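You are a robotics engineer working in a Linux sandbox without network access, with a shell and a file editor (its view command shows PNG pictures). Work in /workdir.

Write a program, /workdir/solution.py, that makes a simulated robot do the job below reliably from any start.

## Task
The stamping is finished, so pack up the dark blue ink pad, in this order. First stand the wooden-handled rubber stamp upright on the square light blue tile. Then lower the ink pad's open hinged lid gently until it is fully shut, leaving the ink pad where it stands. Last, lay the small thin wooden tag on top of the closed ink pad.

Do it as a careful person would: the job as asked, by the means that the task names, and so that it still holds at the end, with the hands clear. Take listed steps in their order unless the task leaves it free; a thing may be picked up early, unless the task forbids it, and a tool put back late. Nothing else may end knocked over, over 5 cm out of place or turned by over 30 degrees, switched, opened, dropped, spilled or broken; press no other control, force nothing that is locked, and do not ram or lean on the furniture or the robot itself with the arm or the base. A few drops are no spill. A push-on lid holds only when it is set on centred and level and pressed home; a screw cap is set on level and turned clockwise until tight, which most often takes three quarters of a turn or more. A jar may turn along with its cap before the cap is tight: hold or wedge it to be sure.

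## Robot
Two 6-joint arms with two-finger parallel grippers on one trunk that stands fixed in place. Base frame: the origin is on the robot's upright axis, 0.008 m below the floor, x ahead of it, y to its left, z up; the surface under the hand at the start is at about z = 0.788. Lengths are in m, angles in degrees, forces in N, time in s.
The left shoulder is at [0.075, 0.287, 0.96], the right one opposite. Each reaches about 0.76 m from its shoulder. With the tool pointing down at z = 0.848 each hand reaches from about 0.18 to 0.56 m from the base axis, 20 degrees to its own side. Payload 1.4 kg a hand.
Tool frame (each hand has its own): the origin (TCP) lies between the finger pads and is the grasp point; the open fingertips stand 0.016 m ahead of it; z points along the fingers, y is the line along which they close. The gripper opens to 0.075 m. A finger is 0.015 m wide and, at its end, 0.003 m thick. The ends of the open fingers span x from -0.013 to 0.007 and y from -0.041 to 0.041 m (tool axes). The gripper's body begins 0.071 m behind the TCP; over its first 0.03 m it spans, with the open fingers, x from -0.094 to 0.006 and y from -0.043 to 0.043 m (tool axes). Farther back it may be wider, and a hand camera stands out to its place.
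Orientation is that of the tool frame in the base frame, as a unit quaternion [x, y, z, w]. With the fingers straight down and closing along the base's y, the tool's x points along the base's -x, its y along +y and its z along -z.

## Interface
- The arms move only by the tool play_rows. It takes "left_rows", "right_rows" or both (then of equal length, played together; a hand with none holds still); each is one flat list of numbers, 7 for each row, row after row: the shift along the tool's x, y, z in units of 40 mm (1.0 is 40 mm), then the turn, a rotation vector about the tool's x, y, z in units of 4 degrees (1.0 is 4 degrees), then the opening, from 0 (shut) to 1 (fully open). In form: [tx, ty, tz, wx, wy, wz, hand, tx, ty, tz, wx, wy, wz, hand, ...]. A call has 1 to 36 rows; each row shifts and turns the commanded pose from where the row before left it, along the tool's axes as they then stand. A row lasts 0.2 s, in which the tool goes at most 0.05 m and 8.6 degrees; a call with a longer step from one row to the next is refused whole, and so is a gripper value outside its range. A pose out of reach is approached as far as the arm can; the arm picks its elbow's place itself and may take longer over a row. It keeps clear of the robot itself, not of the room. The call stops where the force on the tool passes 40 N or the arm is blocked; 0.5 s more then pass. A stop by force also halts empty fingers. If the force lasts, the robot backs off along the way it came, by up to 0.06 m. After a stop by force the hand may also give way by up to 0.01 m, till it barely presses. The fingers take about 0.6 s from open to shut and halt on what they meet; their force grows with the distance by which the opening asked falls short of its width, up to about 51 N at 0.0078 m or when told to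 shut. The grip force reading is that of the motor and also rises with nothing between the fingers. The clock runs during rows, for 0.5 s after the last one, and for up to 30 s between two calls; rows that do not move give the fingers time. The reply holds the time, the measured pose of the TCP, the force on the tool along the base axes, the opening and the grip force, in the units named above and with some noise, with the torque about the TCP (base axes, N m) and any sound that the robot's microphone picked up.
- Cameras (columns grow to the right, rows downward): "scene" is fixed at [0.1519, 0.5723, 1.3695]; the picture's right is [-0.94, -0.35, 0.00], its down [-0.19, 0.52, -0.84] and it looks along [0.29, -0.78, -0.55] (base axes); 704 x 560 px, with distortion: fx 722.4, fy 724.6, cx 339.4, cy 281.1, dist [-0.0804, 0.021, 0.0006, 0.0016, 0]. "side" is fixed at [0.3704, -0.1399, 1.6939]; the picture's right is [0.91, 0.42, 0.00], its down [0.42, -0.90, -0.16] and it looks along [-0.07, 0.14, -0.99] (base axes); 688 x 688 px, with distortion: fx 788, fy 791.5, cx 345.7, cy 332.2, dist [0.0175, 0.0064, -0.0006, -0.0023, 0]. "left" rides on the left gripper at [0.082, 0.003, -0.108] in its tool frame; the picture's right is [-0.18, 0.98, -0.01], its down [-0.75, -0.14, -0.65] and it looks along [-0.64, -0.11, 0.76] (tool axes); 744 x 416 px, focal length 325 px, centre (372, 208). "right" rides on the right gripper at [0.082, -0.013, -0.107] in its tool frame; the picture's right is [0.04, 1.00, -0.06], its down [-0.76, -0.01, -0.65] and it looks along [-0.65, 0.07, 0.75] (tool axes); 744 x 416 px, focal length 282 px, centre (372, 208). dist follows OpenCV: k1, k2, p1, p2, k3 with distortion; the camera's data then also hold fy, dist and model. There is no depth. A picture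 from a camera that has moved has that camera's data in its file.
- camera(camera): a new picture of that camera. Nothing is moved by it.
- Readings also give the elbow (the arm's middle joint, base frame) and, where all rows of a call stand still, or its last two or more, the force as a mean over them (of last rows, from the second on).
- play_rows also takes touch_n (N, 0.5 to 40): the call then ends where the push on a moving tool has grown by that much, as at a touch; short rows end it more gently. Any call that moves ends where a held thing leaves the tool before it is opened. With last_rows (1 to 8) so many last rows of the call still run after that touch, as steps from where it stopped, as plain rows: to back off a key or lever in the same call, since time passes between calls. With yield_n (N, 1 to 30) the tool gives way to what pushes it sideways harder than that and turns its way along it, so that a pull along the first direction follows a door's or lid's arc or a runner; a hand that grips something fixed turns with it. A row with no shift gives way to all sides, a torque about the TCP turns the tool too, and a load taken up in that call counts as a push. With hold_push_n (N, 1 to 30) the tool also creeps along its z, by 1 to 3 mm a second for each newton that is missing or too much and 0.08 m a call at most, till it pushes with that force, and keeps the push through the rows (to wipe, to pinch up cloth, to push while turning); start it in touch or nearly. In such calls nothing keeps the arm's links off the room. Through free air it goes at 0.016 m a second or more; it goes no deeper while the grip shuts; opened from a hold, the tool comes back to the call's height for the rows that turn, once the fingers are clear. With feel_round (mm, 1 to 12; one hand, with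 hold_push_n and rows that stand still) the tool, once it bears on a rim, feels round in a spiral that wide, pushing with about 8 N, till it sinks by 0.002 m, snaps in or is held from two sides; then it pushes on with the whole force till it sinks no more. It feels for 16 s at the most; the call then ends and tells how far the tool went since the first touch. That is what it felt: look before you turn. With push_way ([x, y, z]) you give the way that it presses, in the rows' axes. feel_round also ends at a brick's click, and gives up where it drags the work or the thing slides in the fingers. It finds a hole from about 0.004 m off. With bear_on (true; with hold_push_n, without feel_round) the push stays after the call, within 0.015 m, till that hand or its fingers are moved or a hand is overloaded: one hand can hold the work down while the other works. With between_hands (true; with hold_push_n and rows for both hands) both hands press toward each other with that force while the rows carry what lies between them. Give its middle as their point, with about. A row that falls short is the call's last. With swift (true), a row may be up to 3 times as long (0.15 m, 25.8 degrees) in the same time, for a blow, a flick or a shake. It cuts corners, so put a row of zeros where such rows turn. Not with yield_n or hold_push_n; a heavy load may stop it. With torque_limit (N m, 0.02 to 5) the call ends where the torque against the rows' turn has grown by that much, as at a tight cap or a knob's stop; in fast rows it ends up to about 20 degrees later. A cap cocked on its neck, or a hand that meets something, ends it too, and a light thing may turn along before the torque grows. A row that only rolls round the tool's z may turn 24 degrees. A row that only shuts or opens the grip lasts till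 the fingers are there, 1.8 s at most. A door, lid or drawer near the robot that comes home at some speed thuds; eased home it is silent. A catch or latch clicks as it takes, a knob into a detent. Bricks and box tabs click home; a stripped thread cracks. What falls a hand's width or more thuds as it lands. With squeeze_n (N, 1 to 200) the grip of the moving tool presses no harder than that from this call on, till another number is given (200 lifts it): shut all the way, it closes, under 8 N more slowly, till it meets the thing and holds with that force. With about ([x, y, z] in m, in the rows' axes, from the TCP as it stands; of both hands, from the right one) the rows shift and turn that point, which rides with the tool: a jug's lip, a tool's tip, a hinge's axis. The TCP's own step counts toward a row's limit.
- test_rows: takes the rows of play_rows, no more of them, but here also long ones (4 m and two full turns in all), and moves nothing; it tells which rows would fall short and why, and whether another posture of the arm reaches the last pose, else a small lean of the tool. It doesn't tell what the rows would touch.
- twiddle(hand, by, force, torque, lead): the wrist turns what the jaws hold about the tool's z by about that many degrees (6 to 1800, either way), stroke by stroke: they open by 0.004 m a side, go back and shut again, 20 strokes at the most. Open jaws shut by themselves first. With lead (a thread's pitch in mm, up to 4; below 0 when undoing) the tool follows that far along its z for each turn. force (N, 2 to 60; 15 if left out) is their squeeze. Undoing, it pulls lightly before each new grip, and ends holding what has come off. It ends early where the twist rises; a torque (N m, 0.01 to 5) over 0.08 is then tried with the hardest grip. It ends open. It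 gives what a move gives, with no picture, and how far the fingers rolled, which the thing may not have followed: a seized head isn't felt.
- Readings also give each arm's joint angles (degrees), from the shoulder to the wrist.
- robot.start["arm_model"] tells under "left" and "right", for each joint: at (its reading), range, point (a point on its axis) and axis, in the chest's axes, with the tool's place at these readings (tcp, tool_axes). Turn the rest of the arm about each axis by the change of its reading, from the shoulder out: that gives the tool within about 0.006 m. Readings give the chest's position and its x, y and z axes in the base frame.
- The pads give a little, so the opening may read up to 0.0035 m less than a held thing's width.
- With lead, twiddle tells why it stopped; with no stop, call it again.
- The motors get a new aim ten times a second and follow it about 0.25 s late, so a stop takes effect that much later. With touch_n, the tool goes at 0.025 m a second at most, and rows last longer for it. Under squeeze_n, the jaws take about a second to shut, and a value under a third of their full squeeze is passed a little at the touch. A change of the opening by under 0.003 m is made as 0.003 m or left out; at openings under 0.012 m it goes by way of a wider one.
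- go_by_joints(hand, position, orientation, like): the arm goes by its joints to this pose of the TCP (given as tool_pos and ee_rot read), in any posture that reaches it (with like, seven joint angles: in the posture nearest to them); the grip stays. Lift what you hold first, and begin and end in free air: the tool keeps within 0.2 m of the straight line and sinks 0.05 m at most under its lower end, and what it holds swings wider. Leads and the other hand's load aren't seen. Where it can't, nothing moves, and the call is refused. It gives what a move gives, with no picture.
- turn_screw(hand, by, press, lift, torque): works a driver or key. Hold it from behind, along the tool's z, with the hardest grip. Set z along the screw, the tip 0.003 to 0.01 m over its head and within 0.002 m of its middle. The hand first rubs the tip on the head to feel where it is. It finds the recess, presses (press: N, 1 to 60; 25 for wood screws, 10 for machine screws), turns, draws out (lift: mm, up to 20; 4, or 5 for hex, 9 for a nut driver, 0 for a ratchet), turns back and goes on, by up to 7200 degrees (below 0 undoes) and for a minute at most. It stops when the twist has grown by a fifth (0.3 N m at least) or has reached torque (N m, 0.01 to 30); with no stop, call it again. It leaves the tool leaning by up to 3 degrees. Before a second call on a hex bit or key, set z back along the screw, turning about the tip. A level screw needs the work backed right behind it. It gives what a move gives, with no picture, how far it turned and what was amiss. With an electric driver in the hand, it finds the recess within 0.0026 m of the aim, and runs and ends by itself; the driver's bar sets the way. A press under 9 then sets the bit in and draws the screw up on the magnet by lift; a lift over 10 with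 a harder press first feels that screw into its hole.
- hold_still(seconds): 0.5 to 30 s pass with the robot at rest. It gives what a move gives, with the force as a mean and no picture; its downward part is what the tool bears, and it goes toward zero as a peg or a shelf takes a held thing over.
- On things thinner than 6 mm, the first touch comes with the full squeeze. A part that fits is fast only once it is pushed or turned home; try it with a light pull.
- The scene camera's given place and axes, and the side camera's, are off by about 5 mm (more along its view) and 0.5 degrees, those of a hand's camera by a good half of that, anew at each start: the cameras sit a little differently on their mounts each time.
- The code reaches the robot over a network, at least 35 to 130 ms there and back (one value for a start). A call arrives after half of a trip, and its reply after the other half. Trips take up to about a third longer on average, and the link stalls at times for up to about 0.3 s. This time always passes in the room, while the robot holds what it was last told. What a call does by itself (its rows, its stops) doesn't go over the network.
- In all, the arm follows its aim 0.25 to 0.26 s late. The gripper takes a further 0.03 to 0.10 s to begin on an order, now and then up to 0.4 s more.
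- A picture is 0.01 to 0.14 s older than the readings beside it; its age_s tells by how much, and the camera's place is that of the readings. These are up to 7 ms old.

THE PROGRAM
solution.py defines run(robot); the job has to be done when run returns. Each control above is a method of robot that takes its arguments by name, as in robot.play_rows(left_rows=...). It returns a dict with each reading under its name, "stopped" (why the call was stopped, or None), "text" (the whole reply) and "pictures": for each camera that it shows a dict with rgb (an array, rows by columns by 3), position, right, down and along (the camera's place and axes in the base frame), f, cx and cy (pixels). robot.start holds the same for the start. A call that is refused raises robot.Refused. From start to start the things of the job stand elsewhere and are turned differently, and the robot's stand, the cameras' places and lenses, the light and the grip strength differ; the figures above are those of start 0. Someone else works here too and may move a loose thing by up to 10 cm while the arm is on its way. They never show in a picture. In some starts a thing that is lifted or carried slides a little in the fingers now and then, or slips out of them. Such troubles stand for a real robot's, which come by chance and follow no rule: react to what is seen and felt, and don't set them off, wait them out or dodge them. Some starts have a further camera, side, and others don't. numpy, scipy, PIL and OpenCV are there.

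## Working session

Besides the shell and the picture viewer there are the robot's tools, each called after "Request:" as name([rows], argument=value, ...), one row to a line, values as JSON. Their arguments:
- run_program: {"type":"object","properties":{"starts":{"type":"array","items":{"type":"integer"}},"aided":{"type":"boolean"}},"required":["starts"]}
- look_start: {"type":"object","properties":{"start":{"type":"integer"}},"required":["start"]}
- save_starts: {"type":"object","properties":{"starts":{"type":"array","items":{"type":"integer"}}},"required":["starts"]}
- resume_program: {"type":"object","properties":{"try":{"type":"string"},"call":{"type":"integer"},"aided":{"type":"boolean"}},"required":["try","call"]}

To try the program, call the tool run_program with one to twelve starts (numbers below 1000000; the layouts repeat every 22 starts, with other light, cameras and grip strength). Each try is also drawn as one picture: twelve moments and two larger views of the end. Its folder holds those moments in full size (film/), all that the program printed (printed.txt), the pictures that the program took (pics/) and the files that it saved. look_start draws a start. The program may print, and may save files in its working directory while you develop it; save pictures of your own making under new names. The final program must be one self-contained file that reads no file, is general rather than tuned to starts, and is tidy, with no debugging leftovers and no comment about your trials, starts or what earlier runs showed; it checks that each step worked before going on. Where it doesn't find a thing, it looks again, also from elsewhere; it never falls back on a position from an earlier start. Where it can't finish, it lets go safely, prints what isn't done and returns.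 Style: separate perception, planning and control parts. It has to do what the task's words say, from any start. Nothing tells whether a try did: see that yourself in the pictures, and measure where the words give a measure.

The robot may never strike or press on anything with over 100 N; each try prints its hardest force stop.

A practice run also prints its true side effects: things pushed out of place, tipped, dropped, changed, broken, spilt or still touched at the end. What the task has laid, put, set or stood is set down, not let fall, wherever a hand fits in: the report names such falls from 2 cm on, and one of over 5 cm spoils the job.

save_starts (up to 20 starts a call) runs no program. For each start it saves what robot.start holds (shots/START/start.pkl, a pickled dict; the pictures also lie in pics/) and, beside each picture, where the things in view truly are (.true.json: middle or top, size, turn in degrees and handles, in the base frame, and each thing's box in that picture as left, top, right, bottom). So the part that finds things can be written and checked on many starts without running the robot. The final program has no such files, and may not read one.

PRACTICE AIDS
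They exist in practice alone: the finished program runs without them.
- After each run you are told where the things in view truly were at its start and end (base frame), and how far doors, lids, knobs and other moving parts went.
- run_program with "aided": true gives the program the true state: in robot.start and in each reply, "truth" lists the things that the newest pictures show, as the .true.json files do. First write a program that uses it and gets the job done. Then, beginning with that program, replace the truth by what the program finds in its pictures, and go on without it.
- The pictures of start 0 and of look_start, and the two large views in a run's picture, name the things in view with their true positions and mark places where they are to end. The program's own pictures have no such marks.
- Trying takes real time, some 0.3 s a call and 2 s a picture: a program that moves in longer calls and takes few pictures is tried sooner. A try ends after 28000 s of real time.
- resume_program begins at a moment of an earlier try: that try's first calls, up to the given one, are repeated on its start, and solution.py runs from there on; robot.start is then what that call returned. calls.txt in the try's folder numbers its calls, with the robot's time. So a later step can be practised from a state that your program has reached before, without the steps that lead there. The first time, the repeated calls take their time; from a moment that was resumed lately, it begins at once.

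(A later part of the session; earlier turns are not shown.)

```bash
cd /workdir && cat src/p3_hand.py src/p4_scene.py src/p5_plan.py; cat s2.py tr.py t11.py; ls runs
```

```text
# =============================================================================
# Perception: the robot's own hand
# =============================================================================

FULL_GAP = 0.075
TIP = 0.016
TIP_X = (-0.004, 0.007)


def hand_pieces(gap):
    """Corners of the hand's convex pieces in the tool frame: six of the fingers, then body, motor, bracket, camera."""
    def section(z, x_low, x_high, thick, side):
        return [(x, side * (gap / 2 + y), z) for x in (x_low, x_high) for y in (0, thick)]

    def block(x, y, z):
        return [(a, b, c) for a in x for b in (-y, y) for c in z]

    pieces = []
    for side in (-1, 1):
        pieces.append(section(TIP, *TIP_X, 0.0035, side) + section(-0.010, -0.028, 0.007, 0.008, side))
        pieces.append(section(-0.010, -0.028, 0.007, 0.008, side) + section(-0.048, -0.062, 0.007, 0.024, side))
        pieces.append(section(-0.026, -0.044, -0.04, 0.010, side) + section(-0.041, -0.094, -0.04, 0.022, side)
                      + section(-0.058, -0.094, 0.007, 0.026, side))
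    pieces.append(block((-0.094, 0.008), 0.044, (-0.062, -0.10)))
    pieces.append(block((-0.09, -0.012), 0.033, (-0.10, -0.20)))
    pieces.append(block((-0.02, 0.08), 0.008, (-0.127, -0.143)))
    pieces.append(block((0.068, 0.097), 0.022, (-0.118, -0.15)))
    return [np.array(p) for p in pieces]


def finger_edges(gap):
    """Points on the edges of the open fingers as their camera sees them, with tangents and outward ways."""
    z = np.arange(-0.029, 0.0131, 0.0015)
    back = np.interp(z, (-0.030, -0.008, 0.008, 0.014), (-0.0435, -0.0295, -0.0194, -0.0138))
    thick = np.interp(z, (-0.030, -0.010, 0.0, 0.014), (0.0147, 0.0063, 0.0045, 0.0020))
    inner, end, one = gap / 2 + 0.0016, np.linspace(0.0007, 0.002, 8), np.ones_like(z)
    lines = []
    for side in (-1, 1):
        lines.append((np.c_[back, side * inner * one, z], (0, -side, 0)))
        lines.append((np.c_[0.0066 * one, side * (inner + thick), z], (0, side, 0)))
        lines.append((np.c_[0.0066 * one[:8], side * (inner + end), 0.0170 * one[:8]], (0, 0, 1)))
    return (np.vstack([p for p, _ in lines]), unit(np.vstack([np.gradient(p, axis=0) for p, _ in lines])),
            np.vstack([np.tile(way, (len(p), 1)) for p, way in lines]))


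def fit_mount(views, mount, gap):
    """The camera's pose in the tool frame, corrected so that the fingers lie where the pictures show them."""
    points, tangents, outward = finger_edges(gap)
    doubt = np.repeat((0.003, 0.005), 3)
    lens, x = views[0], np.zeros(6)
    for reach in (16, 12, 8, 5, 3, 3):
        pose = mount.nudged(x * doubt)
        pixels = lens.project(points, pose)
        normals = unit((lens.project(points + tangents * 1e-4, pose) - pixels) @ np.array([[0, -1], [1, 0]]))
        normals *= np.sign(((lens.project(points + outward * 1e-4, pose) - pixels) * normals).sum(1))[:, None]
        edges = [find_edges(v, pixels, normals, reach, lambda rgb: -np.log(rgb.mean(-1) + 10), 0.15, False) for v in views]

        def misfit(x):
            moved = ((lens.project(points, mount.nudged(x * doubt)) - pixels) * normals).sum(1)
            return np.concatenate([(moved - offset)[clear] for offset, clear in edges])

        x = robust_fit(misfit, x, reach / 6, 1.0, 4)
    return mount.nudged(x * doubt) if (np.abs(misfit(x)) < 1).sum() > 0.6 * len(points) else mount


def blot(view, mask, corners, margin):
    """Clear the mask where the hull of these corners, widened by margin pixels, lies in the view."""
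    ahead = corners[(corners - view.pose.p) @ view.pose.R[:, 2] > 0.015]
    if len(ahead) >= 3:
        hull = cv2.convexHull(np.clip(view.project(ahead), -8000, 8000).round().astype(np.int32))
        cv2.fillConvexPoly(mask, hull, 0)
        cv2.polylines(mask, [hull], True, 0, 2 * margin + 1)


def hide_arm(view, arm):
    """Mark the pixels in which the view shows this arm."""
    tool, own = arm.pose, view.name == arm.side
    pieces = hand_pieces(arm.gap)
    for piece in pieces[:6] + [pieces[6] + (0, 0, 0.012)] + pieces[6:8] if own else pieces:
        blot(view, view.free, tool @ piece, 5)
    if not own:
        joints = arm.chain.skeleton(arm.angles)
        cube = np.array([(x, y, z) for x in (-1, 1) for y in (-1, 1) for z in (-1, 1)])
        for a, b in zip(joints, joints[1:]):
            blot(view, view.free, np.vstack([a + cube * 0.038, b + cube * 0.038]), 2)
# =============================================================================
# Perception: what is known of the scene
# =============================================================================


class Setback(Exception):
    """A step did not work; the job looks again and decides how to go on."""


class Scene:
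    """The table, the cameras tied to it, and the things on it."""

    KINDS = (Pad, Tile, Stamp, Tag)

    def __init__(self, robot, arms):
        self.robot, self.arms = robot, {arm.side: arm for arm in arms}
        pictures = robot.start["pictures"]
        self.z = 0.788
        self.fixed = {name: View(name, pictures[name]).given for name in ("scene", "side") if name in pictures}
        self.mounts = {arm.side: arm.read.inv() @ View(arm.side, pictures[arm.side]).given for arm in arms}
        self.references = []
        self.things = {}
        self.table = self.clutter = None

    def __getitem__(self, kind):
        if kind not in self.things:
            raise Setback(f"the {kind.name} is not to be seen")
        return self.things[kind]

    def others(self, *kinds):
        return [thing for kind, thing in self.things.items() if kind not in kinds]

    def shoot(self, name):
        view = View(name, self.robot.camera(camera=name)["pictures"][name])
        if name in HANDS:
            arm = self.arms[name]
            view.pivot, view.angles = arm.read.p, arm.angles
            view.given, view.pose = arm.read @ self.mounts[name], arm.pose @ self.mounts[name]
        else:
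            view.pose = self.fixed[name]
        for arm in self.arms.values():
            hide_arm(view, arm)
        view.balance(self.z)
        return view

    def calibrate(self, views):
        """Tie all cameras to the table; the first view is the scene camera's, and the hands are open in all."""
        reference, others = views[0], views[1:]
        for side in HANDS:
            own = [v for v in others if v.name == side]
            mount = fit_mount(own, self.mounts[side], self.arms[side].gap)
            for view in own:
                view.pose = view.given = view.given @ self.mounts[side].inv() @ mount
            self.mounts[side] = mount
        for view in others:
            view.matches = register([reference], view, self.z, (0.015, 0.08))
        tied = [v for v in others if v.matches]
        if not set(HANDS) <= {v.name for v in tied}:
            raise Setback("the cameras do not agree on the table top")
        self.z = level_world(reference, tied, self.z)
        self.references = sorted([reference] + tied, key=lambda v: v.name in HANDS)
        self.table = Table(np.vstack([v.matches[0] for v in tied]))
        for view in self.references:
            if view.name in HANDS:
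                self.learn_from(view)
            else:
                self.fixed[view.name] = view.pose
        dbg('calibrated', self.z, [v.name for v in tied])  #DBG

    def learn_from(self, view):
        self.arms[view.name].error.learn(view.angles, view.pose @ self.mounts[view.name].inv())

    def look(self, arms, fixed=True):
        """New views; that of a hand also tells where the hand truly is."""
        views = [self.shoot(name) for name in self.fixed if fixed]
        for arm in arms:
            view = self.shoot(arm.side)
            before = arm.pose  #DBG
            view.matches = (register(self.references, view, self.z, (0.004, 0.015))
                            or register(self.references, view, self.z, (0.015, 0.05)))
            if view.matches:
                self.learn_from(view)
                views.append(view)
            dbg('look', arm.side, getattr(view, 'dbg', [0])[-1], view.matches is not None, arm.pose.minus(before) * np.repeat((1000, 57.3), 3))  #DBG
        return views

    def ground(self, kind, point):
        """The height of what would bear a thing of this kind at the point."""
        pad, tile = self.things.get(Pad), self.things.get(Tile)
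        if kind in (Stamp, Tag) and pad and pad.covers(point, Pad.DEPTH, Pad.WIDTH):
            return self.z + (Pad.TOP if pad.lid < 20 else Pad.FELT) * pad.size
        if kind in (Stamp, Tag) and tile and tile.covers(point, Tile.SIDE, Tile.SIDE):
            return self.z + Tile.THICK * tile.size
        return self.z

    def refit(self, kind, views, held_at=None):
        """Whether the views show the thing about where it is thought to be; if so its place is brought up to date."""
        if kind not in self.things:
            return False
        freedom = np.array(kind.RESTING if held_at is None else kind.HELD, float)
        freedom[Thing.SIZE] = 0.003
        found = confirmed(self.things[kind], views, self.others(kind), freedom, held_at)
        dbg('refit', kind.name, found and (found.pose.minus(self.things[kind].pose) * np.repeat((1000, 57.3), 3), 's%.2f c%.2f lid %.1f' % (found.support, found.colour, np.degrees(found.state[7]))))  #DBG
        self.things[kind] = found or self.things[kind]
        return found is not None

    def find(self, kind, views):
        """Whether the views show the thing anywhere."""
        if self.refit(kind, views):
            return True
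        bearers = self.others(Stamp, Tag) if kind in (Stamp, Tag) else []
        hints = [bearer.pose @ (x, 0, 0) for bearer in bearers for x in (0.018, -0.018)]
        found = search(kind, views, self.others(kind), lambda point: self.ground(kind, point), hints)
        dbg('search', kind.name, found and (found.foot * 1e3, np.degrees(found.state[[3, 4, 5, 7]]), 's%.2f c%.2f size %.3f' % (found.support, found.colour, found.size)))  #DBG
        if found:
            self.things[kind] = found
        return found is not None

    def map_clutter(self, views):
        self.clutter = find_clutter(views, self.others(), self.table, self.z)
# =============================================================================
# Planning: weighing ways to hold the hand
# =============================================================================

HAND_SKIN = np.vstack([Solid(piece).surface(0.011) for piece in hand_pieces(0.002)])
FINGER_SIDE = np.sign(HAND_SKIN[:, 1:2]) * (HAND_SKIN[:, 2:] > -0.059) * (0, 1, 0)
FINGERTIPS = np.array([(x, y, TIP) for x in TIP_X for y in (-0.003, 0.003)])


def strain(arm, poses):
    """The cost of working near the arm's limits; inf beyond them."""
    room = min(arm.room(pose) for pose in poses)
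    return 2.0 * ramp(room, 0.03, 0.0) ** 3 if room > 0 else np.inf


class Space:
    """What a hand has to keep clear of, leaving out the kinds of thing it is to touch."""

    def __init__(self, scene, *but):
        self.z = scene.z
        known = np.vstack([np.zeros((1, 3))] + [thing.surface() for thing in scene.others(*but)])
        rough = np.vstack([np.zeros((1, 3)), scene.clutter])
        self.trees = [(cKDTree(known), 5.0), (cKDTree(rough), 1.5)]
        self.points = np.vstack([known, rough])
        self.plan_view = cKDTree(self.points[:, :2])

    def crowding(self, poses, gap):
        worst = 0.0
        for pose in poses:
            skin = pose @ (HAND_SKIN + FINGER_SIDE * gap / 2)
            height = skin[HAND_SKIN[:, 2] < -0.02, 2].min() - self.z
            if height < 0.002 or skin[:, 2].min() < self.z - 0.004:
                return np.inf
            cost = 3.0 * ramp(height, 0.016, 0.002) ** 2
            for tree, weight in self.trees:
                clear = tree.query(skin[skin[:, 2] < self.z + 0.16], distance_upper_bound=0.025)[0]
                cost += weight * (ramp(clear.min(initial=1.0), 0.025, 0.004) ** 2 + (clear < 0.008).sum() / 25)
            worst = max(worst, cost)
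        return worst

    def top_near(self, point, radius):
        return self.points[self.plan_view.query_ball_point(point[:2], radius), 2].max(initial=self.z)


def cheapest(options, further):
    """Of (cost, option) pairs, the lowest cost with the option's further cost added, and that option."""
    best = (np.inf, None)
    for cost, option in sorted(options, key=lambda pair: pair[0]):
        if cost >= best[0]:
            break
        best = min(best, (cost + further(option), option), key=lambda pair: pair[0])
    return best


def backed(pose, back, up):
    return pose.shifted(UP * up - pose.R[:, 2] * back)


def overhead(pose, z):
    """The pose raised until the whole hand is above all that stands on the table."""
    return pose.shifted(UP * max(0.0, z + 0.13 - (pose @ HAND_SKIN)[:, 2].min()))


def tips_at(point, R):
    """The tool pose that sets the lowest part of the fingertips on the point."""
    tips = FINGERTIPS @ R.T
    return Pose(point - tips[tips[:, 2] < tips[:, 2].min() + 0.0003].mean(0), R)


LOOKOUTS = ((0.26, 0.10, 0.24, 0), (0.35, 0.15, 0.22, 12), (0.46, 0.11, 0.22, 0), (0.31, 0.33, 0.22, 25))


def lookout(arm, z, station):
    """The pose for a station (ahead, aside, height, turn inward), looking down as steeply as the wrist can."""
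    x, y, height, inward = station
    poses = [Pose((x, arm.sign * y, z + height), aimed(-arm.sign * inward, tilt)) for tilt in range(0, 45, 3)]
    return max(poses, key=lambda pose: min(arm.room(pose), 0.006))


# =============================================================================
# Planning: moving the stamp and the tag
# =============================================================================


@dataclass
class Grip:
    """The tool's pose in the thing's frame, the opening, how far back and up it waits, and the way to draw the thing free."""

    hold: Pose
    gap: float
    standoff: tuple
    away: np.ndarray


def stamp_grips(scene, arm):
    """Grips on the knob with their costs; beside a raised lid the fingers close along it."""
    stamp, pad = scene[Stamp], scene.things.get(Pad)
    knob = stamp.pose @ (UP * Stamp.KNOB * stamp.size)

    def grip(point, R, gap=0.055, away=np.zeros(3)):
        return Grip(stamp.pose.inv() @ Pose(point, R), gap, (0.05, 0.005), away)

    if stamp.lean > 45:
        axis = heading(stamp.pose.R[:, 2])
        return [(abs(abs(tilt) - 35) / 100, grip(tips_at(np.r_[knob[:2], scene.z + 0.002], R).p + R[:, 2] * (0.008, 0.008, 0), R))
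                for yaw in (0, 180) for tilt in range(-55, 56, 10) for R in [aimed(axis + yaw, tilt)]]
    if pad and 20 < pad.lid < 130 and pad.covers(knob, Pad.DEPTH + 0.02, Pad.WIDTH):
        back = -pad.pose.R[:, 0]
        return [((yaw / 10) ** 2 + (tilt - 54) / 50, grip(knob + back * 0.003, aimed(pad.yaw + yaw, tilt), 0.05 - abs(yaw) / 2000, back * 0.045))
                for yaw in range(-15, 16, 5) for tilt in (54, 58, 62, 66, 70)]
    return [(abs(yaw) / 200 + abs(tilt - 35) / 100, grip(knob, aimed(arm.bearing(knob) + yaw, tilt)))
            for yaw in range(-40, 41, 20) for tilt in (15, 25, 35, 45, 54, 60, 65, 70)]


def tag_grips(scene, arm):
    """Grips across the tag's width with the fingertips down on what bears it."""
    gap = Tag.WIDTH * scene[Tag].size + 0.018
    return [(abs(tilt - 10) / 100 + 0.3 * (tilt < 0) + (off / 0.025) ** 2,
             Grip(tips_at(about("z", yaw) @ (-off, 0, 0), aimed(yaw, tilt)), gap, (0.015, 0.04), np.zeros(3)))
            for yaw in (0, 180) for tilt in (-40, -20, 0, 10, 20, 30, 38, 45, 51) for off in (0, 0.01, 0.02)]


def carry_way(space, thing, start, goal, bow):
    """Poses of a held thing from start to just above its goal, bowed sideways and as low as what lies beneath allows."""
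    corners = thing.pose.inv() @ np.vstack(thing.corners())
    middle = (corners.min(0) + corners.max(0)) / 2
    side = cross(UP, unit(goal.p - start.p))
    way = between(start, goal, 0.012, 5.0)
    way = [pose.shifted(side * bow * np.sin(np.pi * (k + 1) / len(way))) for k, pose in enumerate(way)]
    radii = [np.linalg.norm((pose @ corners - pose @ middle)[:, :2], axis=1).max() + 0.012 for pose in way]
    floors = maximum_filter1d([space.top_near(pose @ middle, radius) for pose, radius in zip(way, radii)], 3)
    return [pose.shifted(UP * (floor + 0.011 - (pose @ corners)[:, 2].min())) for pose, floor in zip(way, floors)], floors.max()


def seat_on(bearer):
    """The frame in the middle of the tile's or the shut pad's top."""
    return bearer.pose.shifted(UP * bearer.size * (Pad.TOP if isinstance(bearer, Pad) else Tile.THICK))


def goals_on(bearer):
    """Poses for a thing on the bearer with their costs; on the pad, lengthwise is best."""
    lengthwise = 0.5 * isinstance(bearer, Pad)
    return [(lengthwise * abs(wrap(yaw - 90, 180)) / 90, seat_on(bearer) @ Pose(R=about("z", yaw))) for yaw in range(0, 360, 15)]


def goals_between(scene, arms, kind, bearer):
    """Free spots on the table near both arms, with the thing turned to suit the arm that is nearer to the bearer."""
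    space = Space(scene, kind)
    taker = min(arms, key=lambda arm: np.linalg.norm(bearer.foot - arm.chain.points[0]))
    spots = [spot for spot in level_grid((0.3, -0.2), (0.65, 0.21), scene.z, 0.025).reshape(-1, 3)
             if scene.table.depth(spot) > 0.06 and space.top_near(spot, 0.065) <= scene.z
             and np.linalg.norm(spot - scene[kind].foot) > 0.03]
    spots.sort(key=lambda spot: max(np.linalg.norm(spot - arm.chain.points[0]) for arm in arms))
    return [(0.02 * rank, Pose(spot, about("z", taker.bearing(spot) + yaw))) for rank, spot in enumerate(spots[:8]) for yaw in (0, 180)]


@dataclass
class Transfer:
    arm: object
    grip: Grip
    goal: Pose
    bow: float
    bearer: type


def plan_transfer(scene, kind, grips, goals, bearer):
    """The best of these (cost, arm, grip) and (cost, goal) choices; None if the arms can do none."""
    thing, around, at_goal = scene[kind], Space(scene, kind), Space(scene, kind, bearer)
    options = []
    for (grip_cost, arm, grip), (goal_cost, goal) in product(grips, goals):
        tool = goal @ grip.hold
        cost = grip_cost + goal_cost + strain(arm, [tool]) + 0.1 * np.linalg.norm(goal.minus(thing.pose)[3:])
        if np.isfinite(cost):
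            cost += at_goal.crowding([tool, backed(tool, *grip.standoff)], grip.gap)
            options += [(cost + abs(bow), Transfer(arm, grip, goal, bow, bearer)) for bow in (0, 0.04, -0.04, 0.09, -0.09)]

    def carrying(plan):
        way, floor = carry_way(around, thing, thing.pose.shifted(plan.grip.away), plan.goal, plan.bow)
        tools = [pose @ plan.grip.hold for pose in way[::-2]]
        cost = 0.3 * strain(plan.arm, tools) + 30 * max(0.0, floor - scene.z - 0.025)
        return cost + 0.5 * at_goal.crowding(tools, plan.grip.gap - 0.018) if np.isfinite(cost) else cost

    cost, plan = cheapest(options, carrying)
    dbg('transfer', kind.name, '%.2f' % cost, plan and (plan.arm.side, plan.grip.hold.p * 1e3, 'tilt %.0f hd %.0f->%.0f' % (np.degrees(np.arccos(-plan.grip.hold.R[2, 2])), heading((thing.pose @ plan.grip.hold).R[:, 1]) - 90, heading((plan.goal @ plan.grip.hold).R[:, 1]) - 90), plan.goal.p * 1e3, plan.bow, 'room %.0f %.0f' % (plan.arm.room(thing.pose @ plan.grip.hold) * 1e3, plan.arm.room(plan.goal @ plan.grip.hold) * 1e3)))  #DBG
    return plan


def feasible_grips(scene, arms, kind):
    """(cost, arm, grip) for each way in which an arm can take the thing where it lies."""
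    thing, found = scene[kind], []
    spaces = [Space(scene, kind), Space(scene, kind, Pad)]
    for arm in arms:
        for cost, grip in (stamp_grips if kind is Stamp else tag_grips)(scene, arm):
            tool = thing.pose @ grip.hold
            poses = [tool, backed(tool, *grip.standoff)]
            cost += strain(arm, poses)
            if np.isfinite(cost):
                found.append((cost + spaces[bool(grip.away.any())].crowding(poses, grip.gap), arm, grip))
    return [choice for choice in found if np.isfinite(choice[0])]
import sys,re,glob
# condensed log: s2.py run [level] [step filter]
d=sorted(glob.glob('/workdir/runs/*'+sys.argv[1]))[-1];lev=int(sys.argv[2]) if sys.argv[2:] else 0;flt=sys.argv[3] if sys.argv[3:] else ''
last={};on=not flt;out=[]
for l in open(d+'/dbg.txt'):
    l=re.sub(r'\s+',' ',l.replace('array','').replace('np.float64','')).strip().replace('[ ','[').replace(', ',' ').replace('([','[').replace('])',']').replace("'",'')
    if l.startswith('===='):
        on=flt in l
        if on and 'withdraw' not in l: out.append('\n'+l)
    elif not on: continue
    elif l.startswith('TRUE'):
        ch=[p.strip() for p in l[4:].split('|') if p.strip() and last.get(p.split()[0])!=p.strip()]
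        for p in ch: last[p.split()[0]]=p
        if ch and lev>0: out.append('{'+re.sub(r'lid \[.*?\]','lid',' '.join(ch)).replace('[0.','[.').replace(' 0.',' .')+'}')
    elif l.startswith('t '):
        if lev>1: out.append('\n'+re.sub(r' lag \[.*?\]','',l))
        elif re.search('heard|short|stop',l): out.append('<'+l.split()[2]+' '+l.split('gap')[1]+'>')
    elif l.startswith('miss'):
        if lev>1: out.append(l[:l.index(']')+1])
    elif l.startswith('look'):
        if lev>1: out.append(l)
        elif 'False' in l: out.append('NOREG')
        elif lev>0 and max(abs(float(x)) for x in l[l.index('[')+1:-1].split()[:3])>2.5: out.append('look['+' '.join(l[l.index('[')+1:-1].split()[:3])+']')
    elif lev>0 or re.match('SETB|transfer|fork|clasps|press|refit.*None|search.*None',l): out.append(l)
print(d.split('/')[-1],' '.join(out))
import sys,pickle,glob
d=sorted(glob.glob('/workdir/runs/*'+sys.argv[1]))[-1];f=open(d+'/log.pkl','rb');a,b=map(int,sys.argv[2:4])
for i in range(b+1):
    try: n,r=pickle.load(f)
    except EOFError: break
    if i>=a: print(i,n,r.get('t'),list(r['pictures']),[(t['centre'],t.get('yaw',t.get('now')),t.get('tilt')) for t in r.get('truth',[]) if any(t['name'].endswith(k) for k in sys.argv[4:])])
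import lib
from lib import *
from rp import *
import time,sys
lib.dbg=lambda *a: print('  ',*[str(x).replace('array','').replace('  ',' ') for x in a])
F=pickle.load(open('fits2.pkl','rb'))
for s,(vs,f,z) in F.items():
    if sys.argv[1:] and str(s) not in sys.argv[1:]: continue
    for v in vs: v.smooth=cv2.GaussianBlur(v.rgb.astype(np.float32),(0,0),.7)
    R=Fake(f'runs/013_start{s}');arms=[Arm(R,h) for h in HANDS];sc=Scene(R,arms);sc.z=z;sc.things={type(t):t for t in f}
    sc.table=Table(np.vstack([v.matches[0] for v in vs if v.matches]));sc.map_clutter(vs);print(s);t0=time.time()
    p=plan_transfer(sc,Stamp,feasible_grips(sc,arms,Stamp),goals_on(sc[Tile]),Tile);sc[Stamp].put(p.goal)
    if sc[Pad].lid>120:
        try: plan_clasps(sc,arms)
        except Setback: pass
        sc[Pad].state[7]=1.45
    plan_fork(sc,arms);sc[Pad].state[7]=.06;plan_press(sc,arms);sc[Pad].state[7]=0
    g=feasible_grips(sc,arms,Tag)
    plan_transfer(sc,Tag,g,goals_on(sc[Pad]),Pad) or plan_transfer(sc,Tag,g,goals_between(sc,arms,Tag,sc[Pad]),None)
    print('   %.1fs'%(time.time()-t0))
003_start0
004_start0
004_start1
004_start4
005_start0
006_start9
007_start9
008_start4
008_start9
009_start4
010_start4
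010_start7
011_start17
011_start7
012_start12
012_start7
013_start1
013_start10
013_start13
013_start16
013_start18
013_start19
013_start21
013_start4
013_start5
013_start6
013_start7
013_start8
014_start9
015_start13
015_start19
015_start21
015_start7
016_start7
017_start21
```

```bash
cd /workdir && ls runs/015_start21 runs/015_start21/film; python3 s2.py 015_start21 1 | head -c 7000; ls shots | head -30; cat mont.py
```

```text
runs/015_start21:
calls.txt
dbg.txt
film
film.png
log.pkl
pics
printed.txt
solution.py

runs/015_start21/film:
00_0s.png
01_37s.png
02_62s.png
03_103s.png
04_136s.png
05_178s.png
06_237s.png
07_307s.png
08_359s.png
09_379s.png
10_393s.png
11_443s.png
015_start21 
==== survey {stamp [.498 -0.098 .826] (-95.0 0) tile [.397 -0.217 .78] (15.0 0) lid 180.0 tag [.509 .045 .779] (7.0 0) pad [.471 -0.096 .784] (-95.0 0)} calibrated 0.7776945805699945 [left right left right left right left right] search ink pad ([469.8 -94.6 777.7] [-5.2 0.  0.  180.3] s0.87 c0.78 size 0.993) search tile ([396.9 -215.9 777.7] [14.5 0.  0.  0. ] s0.77 c0.58 size 0.980) search stamp ([496.5 -97.5 791.3] [175. 0. 0. 0.] s0.98 c0.56 size 0.996) search tag ([508.2 44.7 777.7] [186.3 0.  0.  0. ] s0.99 c0.63 size 0.990) 
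==== stand_stamp transfer stamp 0.01 (right [0.  0.  55.3] tilt 35 hd 25->29 [396.9 -215.9 783.4] 0 room 111 59) look[-2.5 -3.1 0.9] refit stamp ([0.4 0.2 0.  0.  0.  -0.4] s1.00 c0.67 lid 0.0) refit stamp ([-0.1 -0.  0.  0.  0.  0.2] s0.99 c0.63 lid 0.0) {stamp [.398 -0.217 .825] (-90.0 0)} refit stamp ([-0.9 -0.4 -0.2 -0.6 0.8 -1.1] s0.93 c0.54 lid 0.0) refit tile ([-1.2 -0.6 0.  0.  0.  0. ] s0.79 c0.46 lid 0.0) {stamp [.396 -0.219 .818] (-89.0 2)} {stamp [.395 -0.219 .818] (-89.0 0)} 
==== survey refit ink pad ([-0.2 -0.  0.  0.  0.  -0. ] s0.90 c0.79 lid 180.1) refit tile ([1.2 0.7 0.  0.  0.  0.9] s0.61 c0.39 lid 0.0) refit stamp ([-1.8 -1.1 0.  0.  0.  1.6] s0.90 c0.48 lid 0.0) refit tag ([-0.1 -0.1 0.  0.  0.  0.1] s0.98 c0.61 lid 0.0) 
==== shut_lid clasps [[9.7 7.8 6.2 4.7 0.7] [0.6 0.6 0.6 0.7 0.9]] [(-0.015 [66.2 -48.3 -57.4] [-74.9 -40.2 -52.7] 91) (0.032 [45.6 34.8 -81.9] [-82.6 51.  -24.2] 110)] look[-4.8 3.3 -0.6] refit ink pad ([-0.1 -0.3 0.  0.  0.  0.1] s0.90 c0.83 lid 180.0) {lid 180.0 pad [.473 -0.097 .784] (-92.0 0)} trim 170.0 [-1.3 -0.4 0.1] [-3.4 2.9 0. ] trim 170.0 [1.1 0.4 1.3] [3.3 -3.5 2.4] {pad [.473 -0.098 .784] (-91.0 0)} trim 161.0 [-1. -0.3 -0. ] [-1.4 6. -0.8] trim 161.0 [0.8 0.4 1.6] [1.5 -6.1 1.1] {lid 180.0 pad [.473 -0.102 .784] (-90.0 0)} trim 151.0 [-0.8 -0.3 -0.3] [-1.7 6.5 -1.4] trim 151.0 [0.7 0.3 1.5] [1.9 -6.7 0.8] {pad [.473 -0.103 .784] (-90.0 0)} trim 141.0 [-0.8 -0.2 0.2] [-1.6 5.7 -0.2] trim 141.0 [0.4 0.2 1.3] [1.7 -7.9 1. ] {lid 180.0} trim 132.0 [-0.3 -0. 0.5] [-0.8 6.6 -0.9] trim 132.0 [0.1 0.1 1.4] [1.6 -8. 1.9] trim 122.0 [0.1 0.2 0.9] [-0.8 6.7 -0.9] trim 122.0 [0.2 -0.1 0.6] [2. -7.9 0.7] trim 112.0 [0.5 0.4 1.3] [-0.6 6.5 -1.2] trim 112.0 [-1.2 -0.7 -0.6] [-1. -8.1 0.2] trim 102.0 [0.3 0.4 1.6] [-1.2 5.8 -1.2] trim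 102.0 [-1.3 -0.7 -0.8] [1.1 -9.2 2.5] trim 93.0 [-0.3 0.1 0.7] [-1.7 6.1 -3.7] trim 93.0 [-1. -0.7 -0.6] [1.4 -8.7 3.1] trim 83.0 [-0.6 -0.2 -0.2] [-0.8 6.7 -3.8] trim 83.0 [-1.6 -1. -1.5] [-0.6 -9.1 1.5] {pad [.473 -0.104 .784] (-90.0 0)} 
==== survey refit ink pad None search ink pad ([471.6 -102.4 777.7] [-0.1 0.  0.  179.3] s0.84 c0.73 size 0.985) refit tile ([0.  -0.2 0.  0.  0.  -0.3] s0.59 c0.38 lid 0.0) refit stamp ([-0.  -0.2 0.  0.  0.  0.1] s0.88 c0.49 lid 0.0) refit tag ([-0.2 0.2 0.  0.  0.  -0.1] s0.93 c0.48 lid 0.0) 
==== shut_lid clasps [[8.7 6.8 5.3 3.7 0.3] [0.6 0.8 0.8 0.8 0.8]] [(-0.015 [65.9 -48.6 -57.4] [-75.2 -39.7 -52.7] 93) (0.032 [45.9 34.4 -81.9] [-82.1 51.7 -24.2] 110)] refit ink pad ([-0.1 -0.2 0.  0.  0.  0.1] s0.92 c0.84 lid 179.8) {lid 180.0 pad [.475 -0.106 .784] (-87.0 0)} trim 170.0 [-1.1 -0.5 0.1] [-3.4 2.8 0. ] trim 170.0 [0.2 0.1 1. ] [1.3 -2. 1.7] {pad [.475 -0.107 .784] (-87.0 0)} trim 160.0 [-1.3 -0.6 -0.1] [-2.5 4.7 -0.8] trim 160.0 [0.4 0.3 1.9] [2.4 -4.6 2. ] {lid 180.0 pad [.476 -0.109 .784] (-84.0 0)} trim 151.0 [-1.4 -0.7 -0.4] [-2.7 6.1 -1.5] trim 151.0 [0.9 0.5 1.9] [3.2 -5.4 0.9] {lid 180.0 pad [.477 -0.111 .784] (-85.0 0)} trim 141.0 [-1.6 -0.9 -1.1] [-3. 6.2 -2.4] trim 141.0 [0.6 0.5 2.3] [2.3 -6.9 2. ] trim 131.0 [-2. -1.2 -1.8] [-3.1 6.4 -2.7] trim 131.0 [0.7 0.4 1.9] [2.4 -6.4 0.7] {lid 180.0 pad [.476 -0.112 .784] (-85.0 0)} trim 122.0 [-1.3 -0.9 -1.7] [-1.5 8.5 -2.1] trim 122.0 [-0.5 0.1 2.1] [0.2 -7. 2.1] {lid 180.0 pad [.476 -0.113 .784] (-85.0 0)} trim 112.0 [-0.9 -0.9 -2.1] [-1.7 8.4 -3.1] trim 112.0 [-1.3 -0.4 1.3] [0.4 -6.7 0.4] {lid 180.0 pad [.476 -0.114 .784] (-85.0 0)} trim 102.0 [-0.6 -0.9 -2.2] [-1.5 8.3 -2.8] trim 102.0 [-0.9 -0.5 0.7] [2.2 -6.8 1.1] trim 93.0 [-0.3 -0.7 -1.8] [-1.1 8.3 -1.9] trim 93.0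 [-1.1 -0.4 1.1] [1. -7. 3.1] trim 83.0 [-0.6 -0.8 -2. ] [-1.8 8.9 -3.5] trim 83.0 [-1.1 -0.4 0.9] [1.2 -7.9 2.3] 
==== survey refit ink pad None search ink pad ([474.6 -113.  777.7] [5.1 0.  0.  179. ] s0.88 c0.74 size 0.984) refit tile ([-0.  -0.  0.  0.  0.  -0.3] s0.59 c0.38 lid 0.0) refit stamp ([0.  0.1 0.  0.  0.  -0.2] s0.89 c0.50 lid 0.0) refit tag ([0.1 -0.  0.  0.  0.  -0. ] s0.96 c0.50 lid 0.0) 
==== shut_lid clasps [[7.7 5.8 4.3 3.0 0.1] [0.6 0.9 1.5 1.6 2.0]] [(-0.015 [65.4 -49.3 -57.4] [-73.9 -57.8 -34.6] 81) (0.032 [46.4 33.8 -81.9] [-81.3 52.9 -24.2] 111)] refit ink pad ([-0.1 -0.5 0.  0.  0.  0.2] s0.91 c0.85 lid 179.7) {lid 180.0 pad [.475 -0.12 .784] (-79.0 0)} trim 170.0 [-1.7 -1. -0.3] [-5.1 2.6 -0.8] trim 170.0 [0.1 0.1 0.2] [2. -3.2 0.5] {lid 180.0 pad [.475 -0.121 .784] (-77.0 0)} trim 160.0 [-0.9 -0.6 -0.8] [-1.9 6.4 -1.4] trim 160.0 [0.2 0.1 0.1] [2.7 -4.5 0.4] {lid 180.0 pad [.475 -0.126 .784] (-74.0 0)} trim 151.0 [-0.8 -0.6 -1.4] [-2.7 5.7 -1.8] trim 151.0 [1.2 0.8 1. ] [4.4 -4.2 2.2] trim 141.0 [-0.6 -0.6 -1.6] [-2.8 6.1 -1.6] trim 141.0 [1.6 1. 1. ] [4.2 -6.4 1.4] {lid 180.0 pad [.475 -0.127 .784] (-74.0 0)} trim 131.0 [-0.6 -0.6 -1.6] [-2.8 6.1 -1.6] trim 131.0 [1.2 0.7 0.7] [2.1 -6.6 1.1] trim 122.0 [-0.6 -0.5 -1.4] [-2.6 5.9 -1.2] trim 122.0 [1.3 0.8 0.8] [3.2 -6.7 2. ] trim 112.0 [-0.7 -0.5 -1.4] [-2.6 6.4 -2.1] trim 112.0 [0.4 0.4 0.5] [0.8 -6.8 1.5] trim 102.0 [-0.5 -0.5 -1.4] [-2.2 7.3 -2.4] trim 102.0 [-0.4 -0.2 -0.3] [0.8 -7.1 0.6] trim 93.0 [-0.5 -0.3 -0.9] [-2. 7.2 -1.5] trim 93.0 [-0.8 -0.4 -0.6] [1. -6.1 1.4] trim 83.0 [-0.9 -0.4 -0.9] [-2.1 6.1 -2.2] trim 83.0 [-0.9 -0.3 -0.3] [1.4 -6.6 2.9] 
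==== survey refit ink pad None search ink pad ([473.  -125.8 777.7] [15.8 0.  0.  179.1] s0.79 c0.73 size 0.984) refit tile ([0.  -0.  0.  0.  0.  -0.1] s0.61 c0.40 lid 0.0) refit stamp ([-0.  -0.1 0.  0.  0.  0. ] s0.91 c0.50 lid 0.0) refit tag ([0.1 -0.1 0.  0.  0.  0.1] s0.97 c0.66 lid 0.0) 
==== shut_lid clasps [[6.1 4.5 2.4 0.8 0.0] [1.0 1.1 1.8 4.0 3.0]] [(0.022 [72.3 -38.6 -57.4] [-64.  -68.6 -34.6] 73) (0.052 [39.9 41.2 -81.9] [-91.6 15.5 -36.9] 76)] refit ink pad ([-0.3 0.1 0.  0.  0.  -0.1] s0.85 c0.83 lid 179.6) {lid 180.0 pad [.475 -0.129 .784] (-73.0 0)} trim 170.0 [-1.1 -0.6 2.2] [-3.1 1. 3.5] trim 170.0 [-0. -0. 0.2] [1.1 -1.9 0.5] {lid 180.0 pad [.475 -0.13 .784] (-72.0 0)} trim 160.0 [-0.3 -0.2 1.6] [-1.7 5.8 -1.5] trim 160.0 [1. 0.5 -0.7] [4.7 -4.1 -1. ] {lid 180.0 pad [.475 -0.132 .784] (-73.0 0)} trim 151.0 [0.3 0.1 1. ] [-2.6 6.8 -2. ] trim 151.0 [0.6 0.3 -0.7] [1.9 -5. 0.8] trim 141.0 [0.5 0.1 0.4] [-3.4 7.2 -2.4] trim 141.0 [-0.2 0. 0.1] [1.1 -5.1 2.1] trim 131.0 [0.7 0.2 0.4] [-3.1 7.2 -1.5] trim 131.0 [-0.3 -0.1 -0.1] [2.4 -5.2 0.8] trim 122.0 [1.5 0.5 0.3] [-2. 8.1 -2.1] trim 122.0 [-1.3 -0.7 -0.8] [0.6 -6.3 0.3] trim 112.0 [1.3 0.5 00
1
10
11
12
13
14
15
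16
17
18
19
2
20
21
22
23
24
25
26
27
28
29
3
30
31
32
33
34
35
import sys,cv2,numpy as np,os
out=sys.argv[1];cols=int(sys.argv[2]);w=int(sys.argv[3]);fs=sys.argv[4:]
ims=[]
for f in fs:
    im=cv2.imread(f);im=cv2.resize(im,(w,int(im.shape[0]*w/im.shape[1])),interpolation=cv2.INTER_AREA)
    cv2.putText(im,os.path.basename(f)[:-4],(3,14),0,.5,(0,255,255),1);ims.append(im)
rows=[]
for i in range(0,len(ims),cols):
    r=ims[i:i+cols];h=max(a.shape[0] for a in r)
    r=[np.pad(a,((0,h-a.shape[0]),(0,0),(0,0))) for a in r]+[np.zeros((h,w,3),np.uint8)]*(cols-len(r))
    rows.append(np.hstack(r))
cv2.imwrite(out,np.vstack(rows))
```

```bash
cd /workdir && ls shots/21/pics shots/7/pics; python3 mont.py v/a.png 3 600 $(for s in 4 7 10 11 13 14 17 18 21; do ls shots/$s/pics/*scene.png; done) && echo ok
```

```text
shots/21/pics:
000_left.json
000_left.png
000_left.true.json
000_right.json
000_right.png
000_right.true.json
000_scene.json
000_scene.png
000_scene.true.json
000_side.json
000_side.png
000_side.true.json

shots/7/pics:
000_left.json
000_left.png
000_left.true.json
000_right.json
000_right.png
000_right.true.json
000_scene.json
000_scene.png
000_scene.true.json
000_side.json
000_side.png
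000_side.true.json
ok
```

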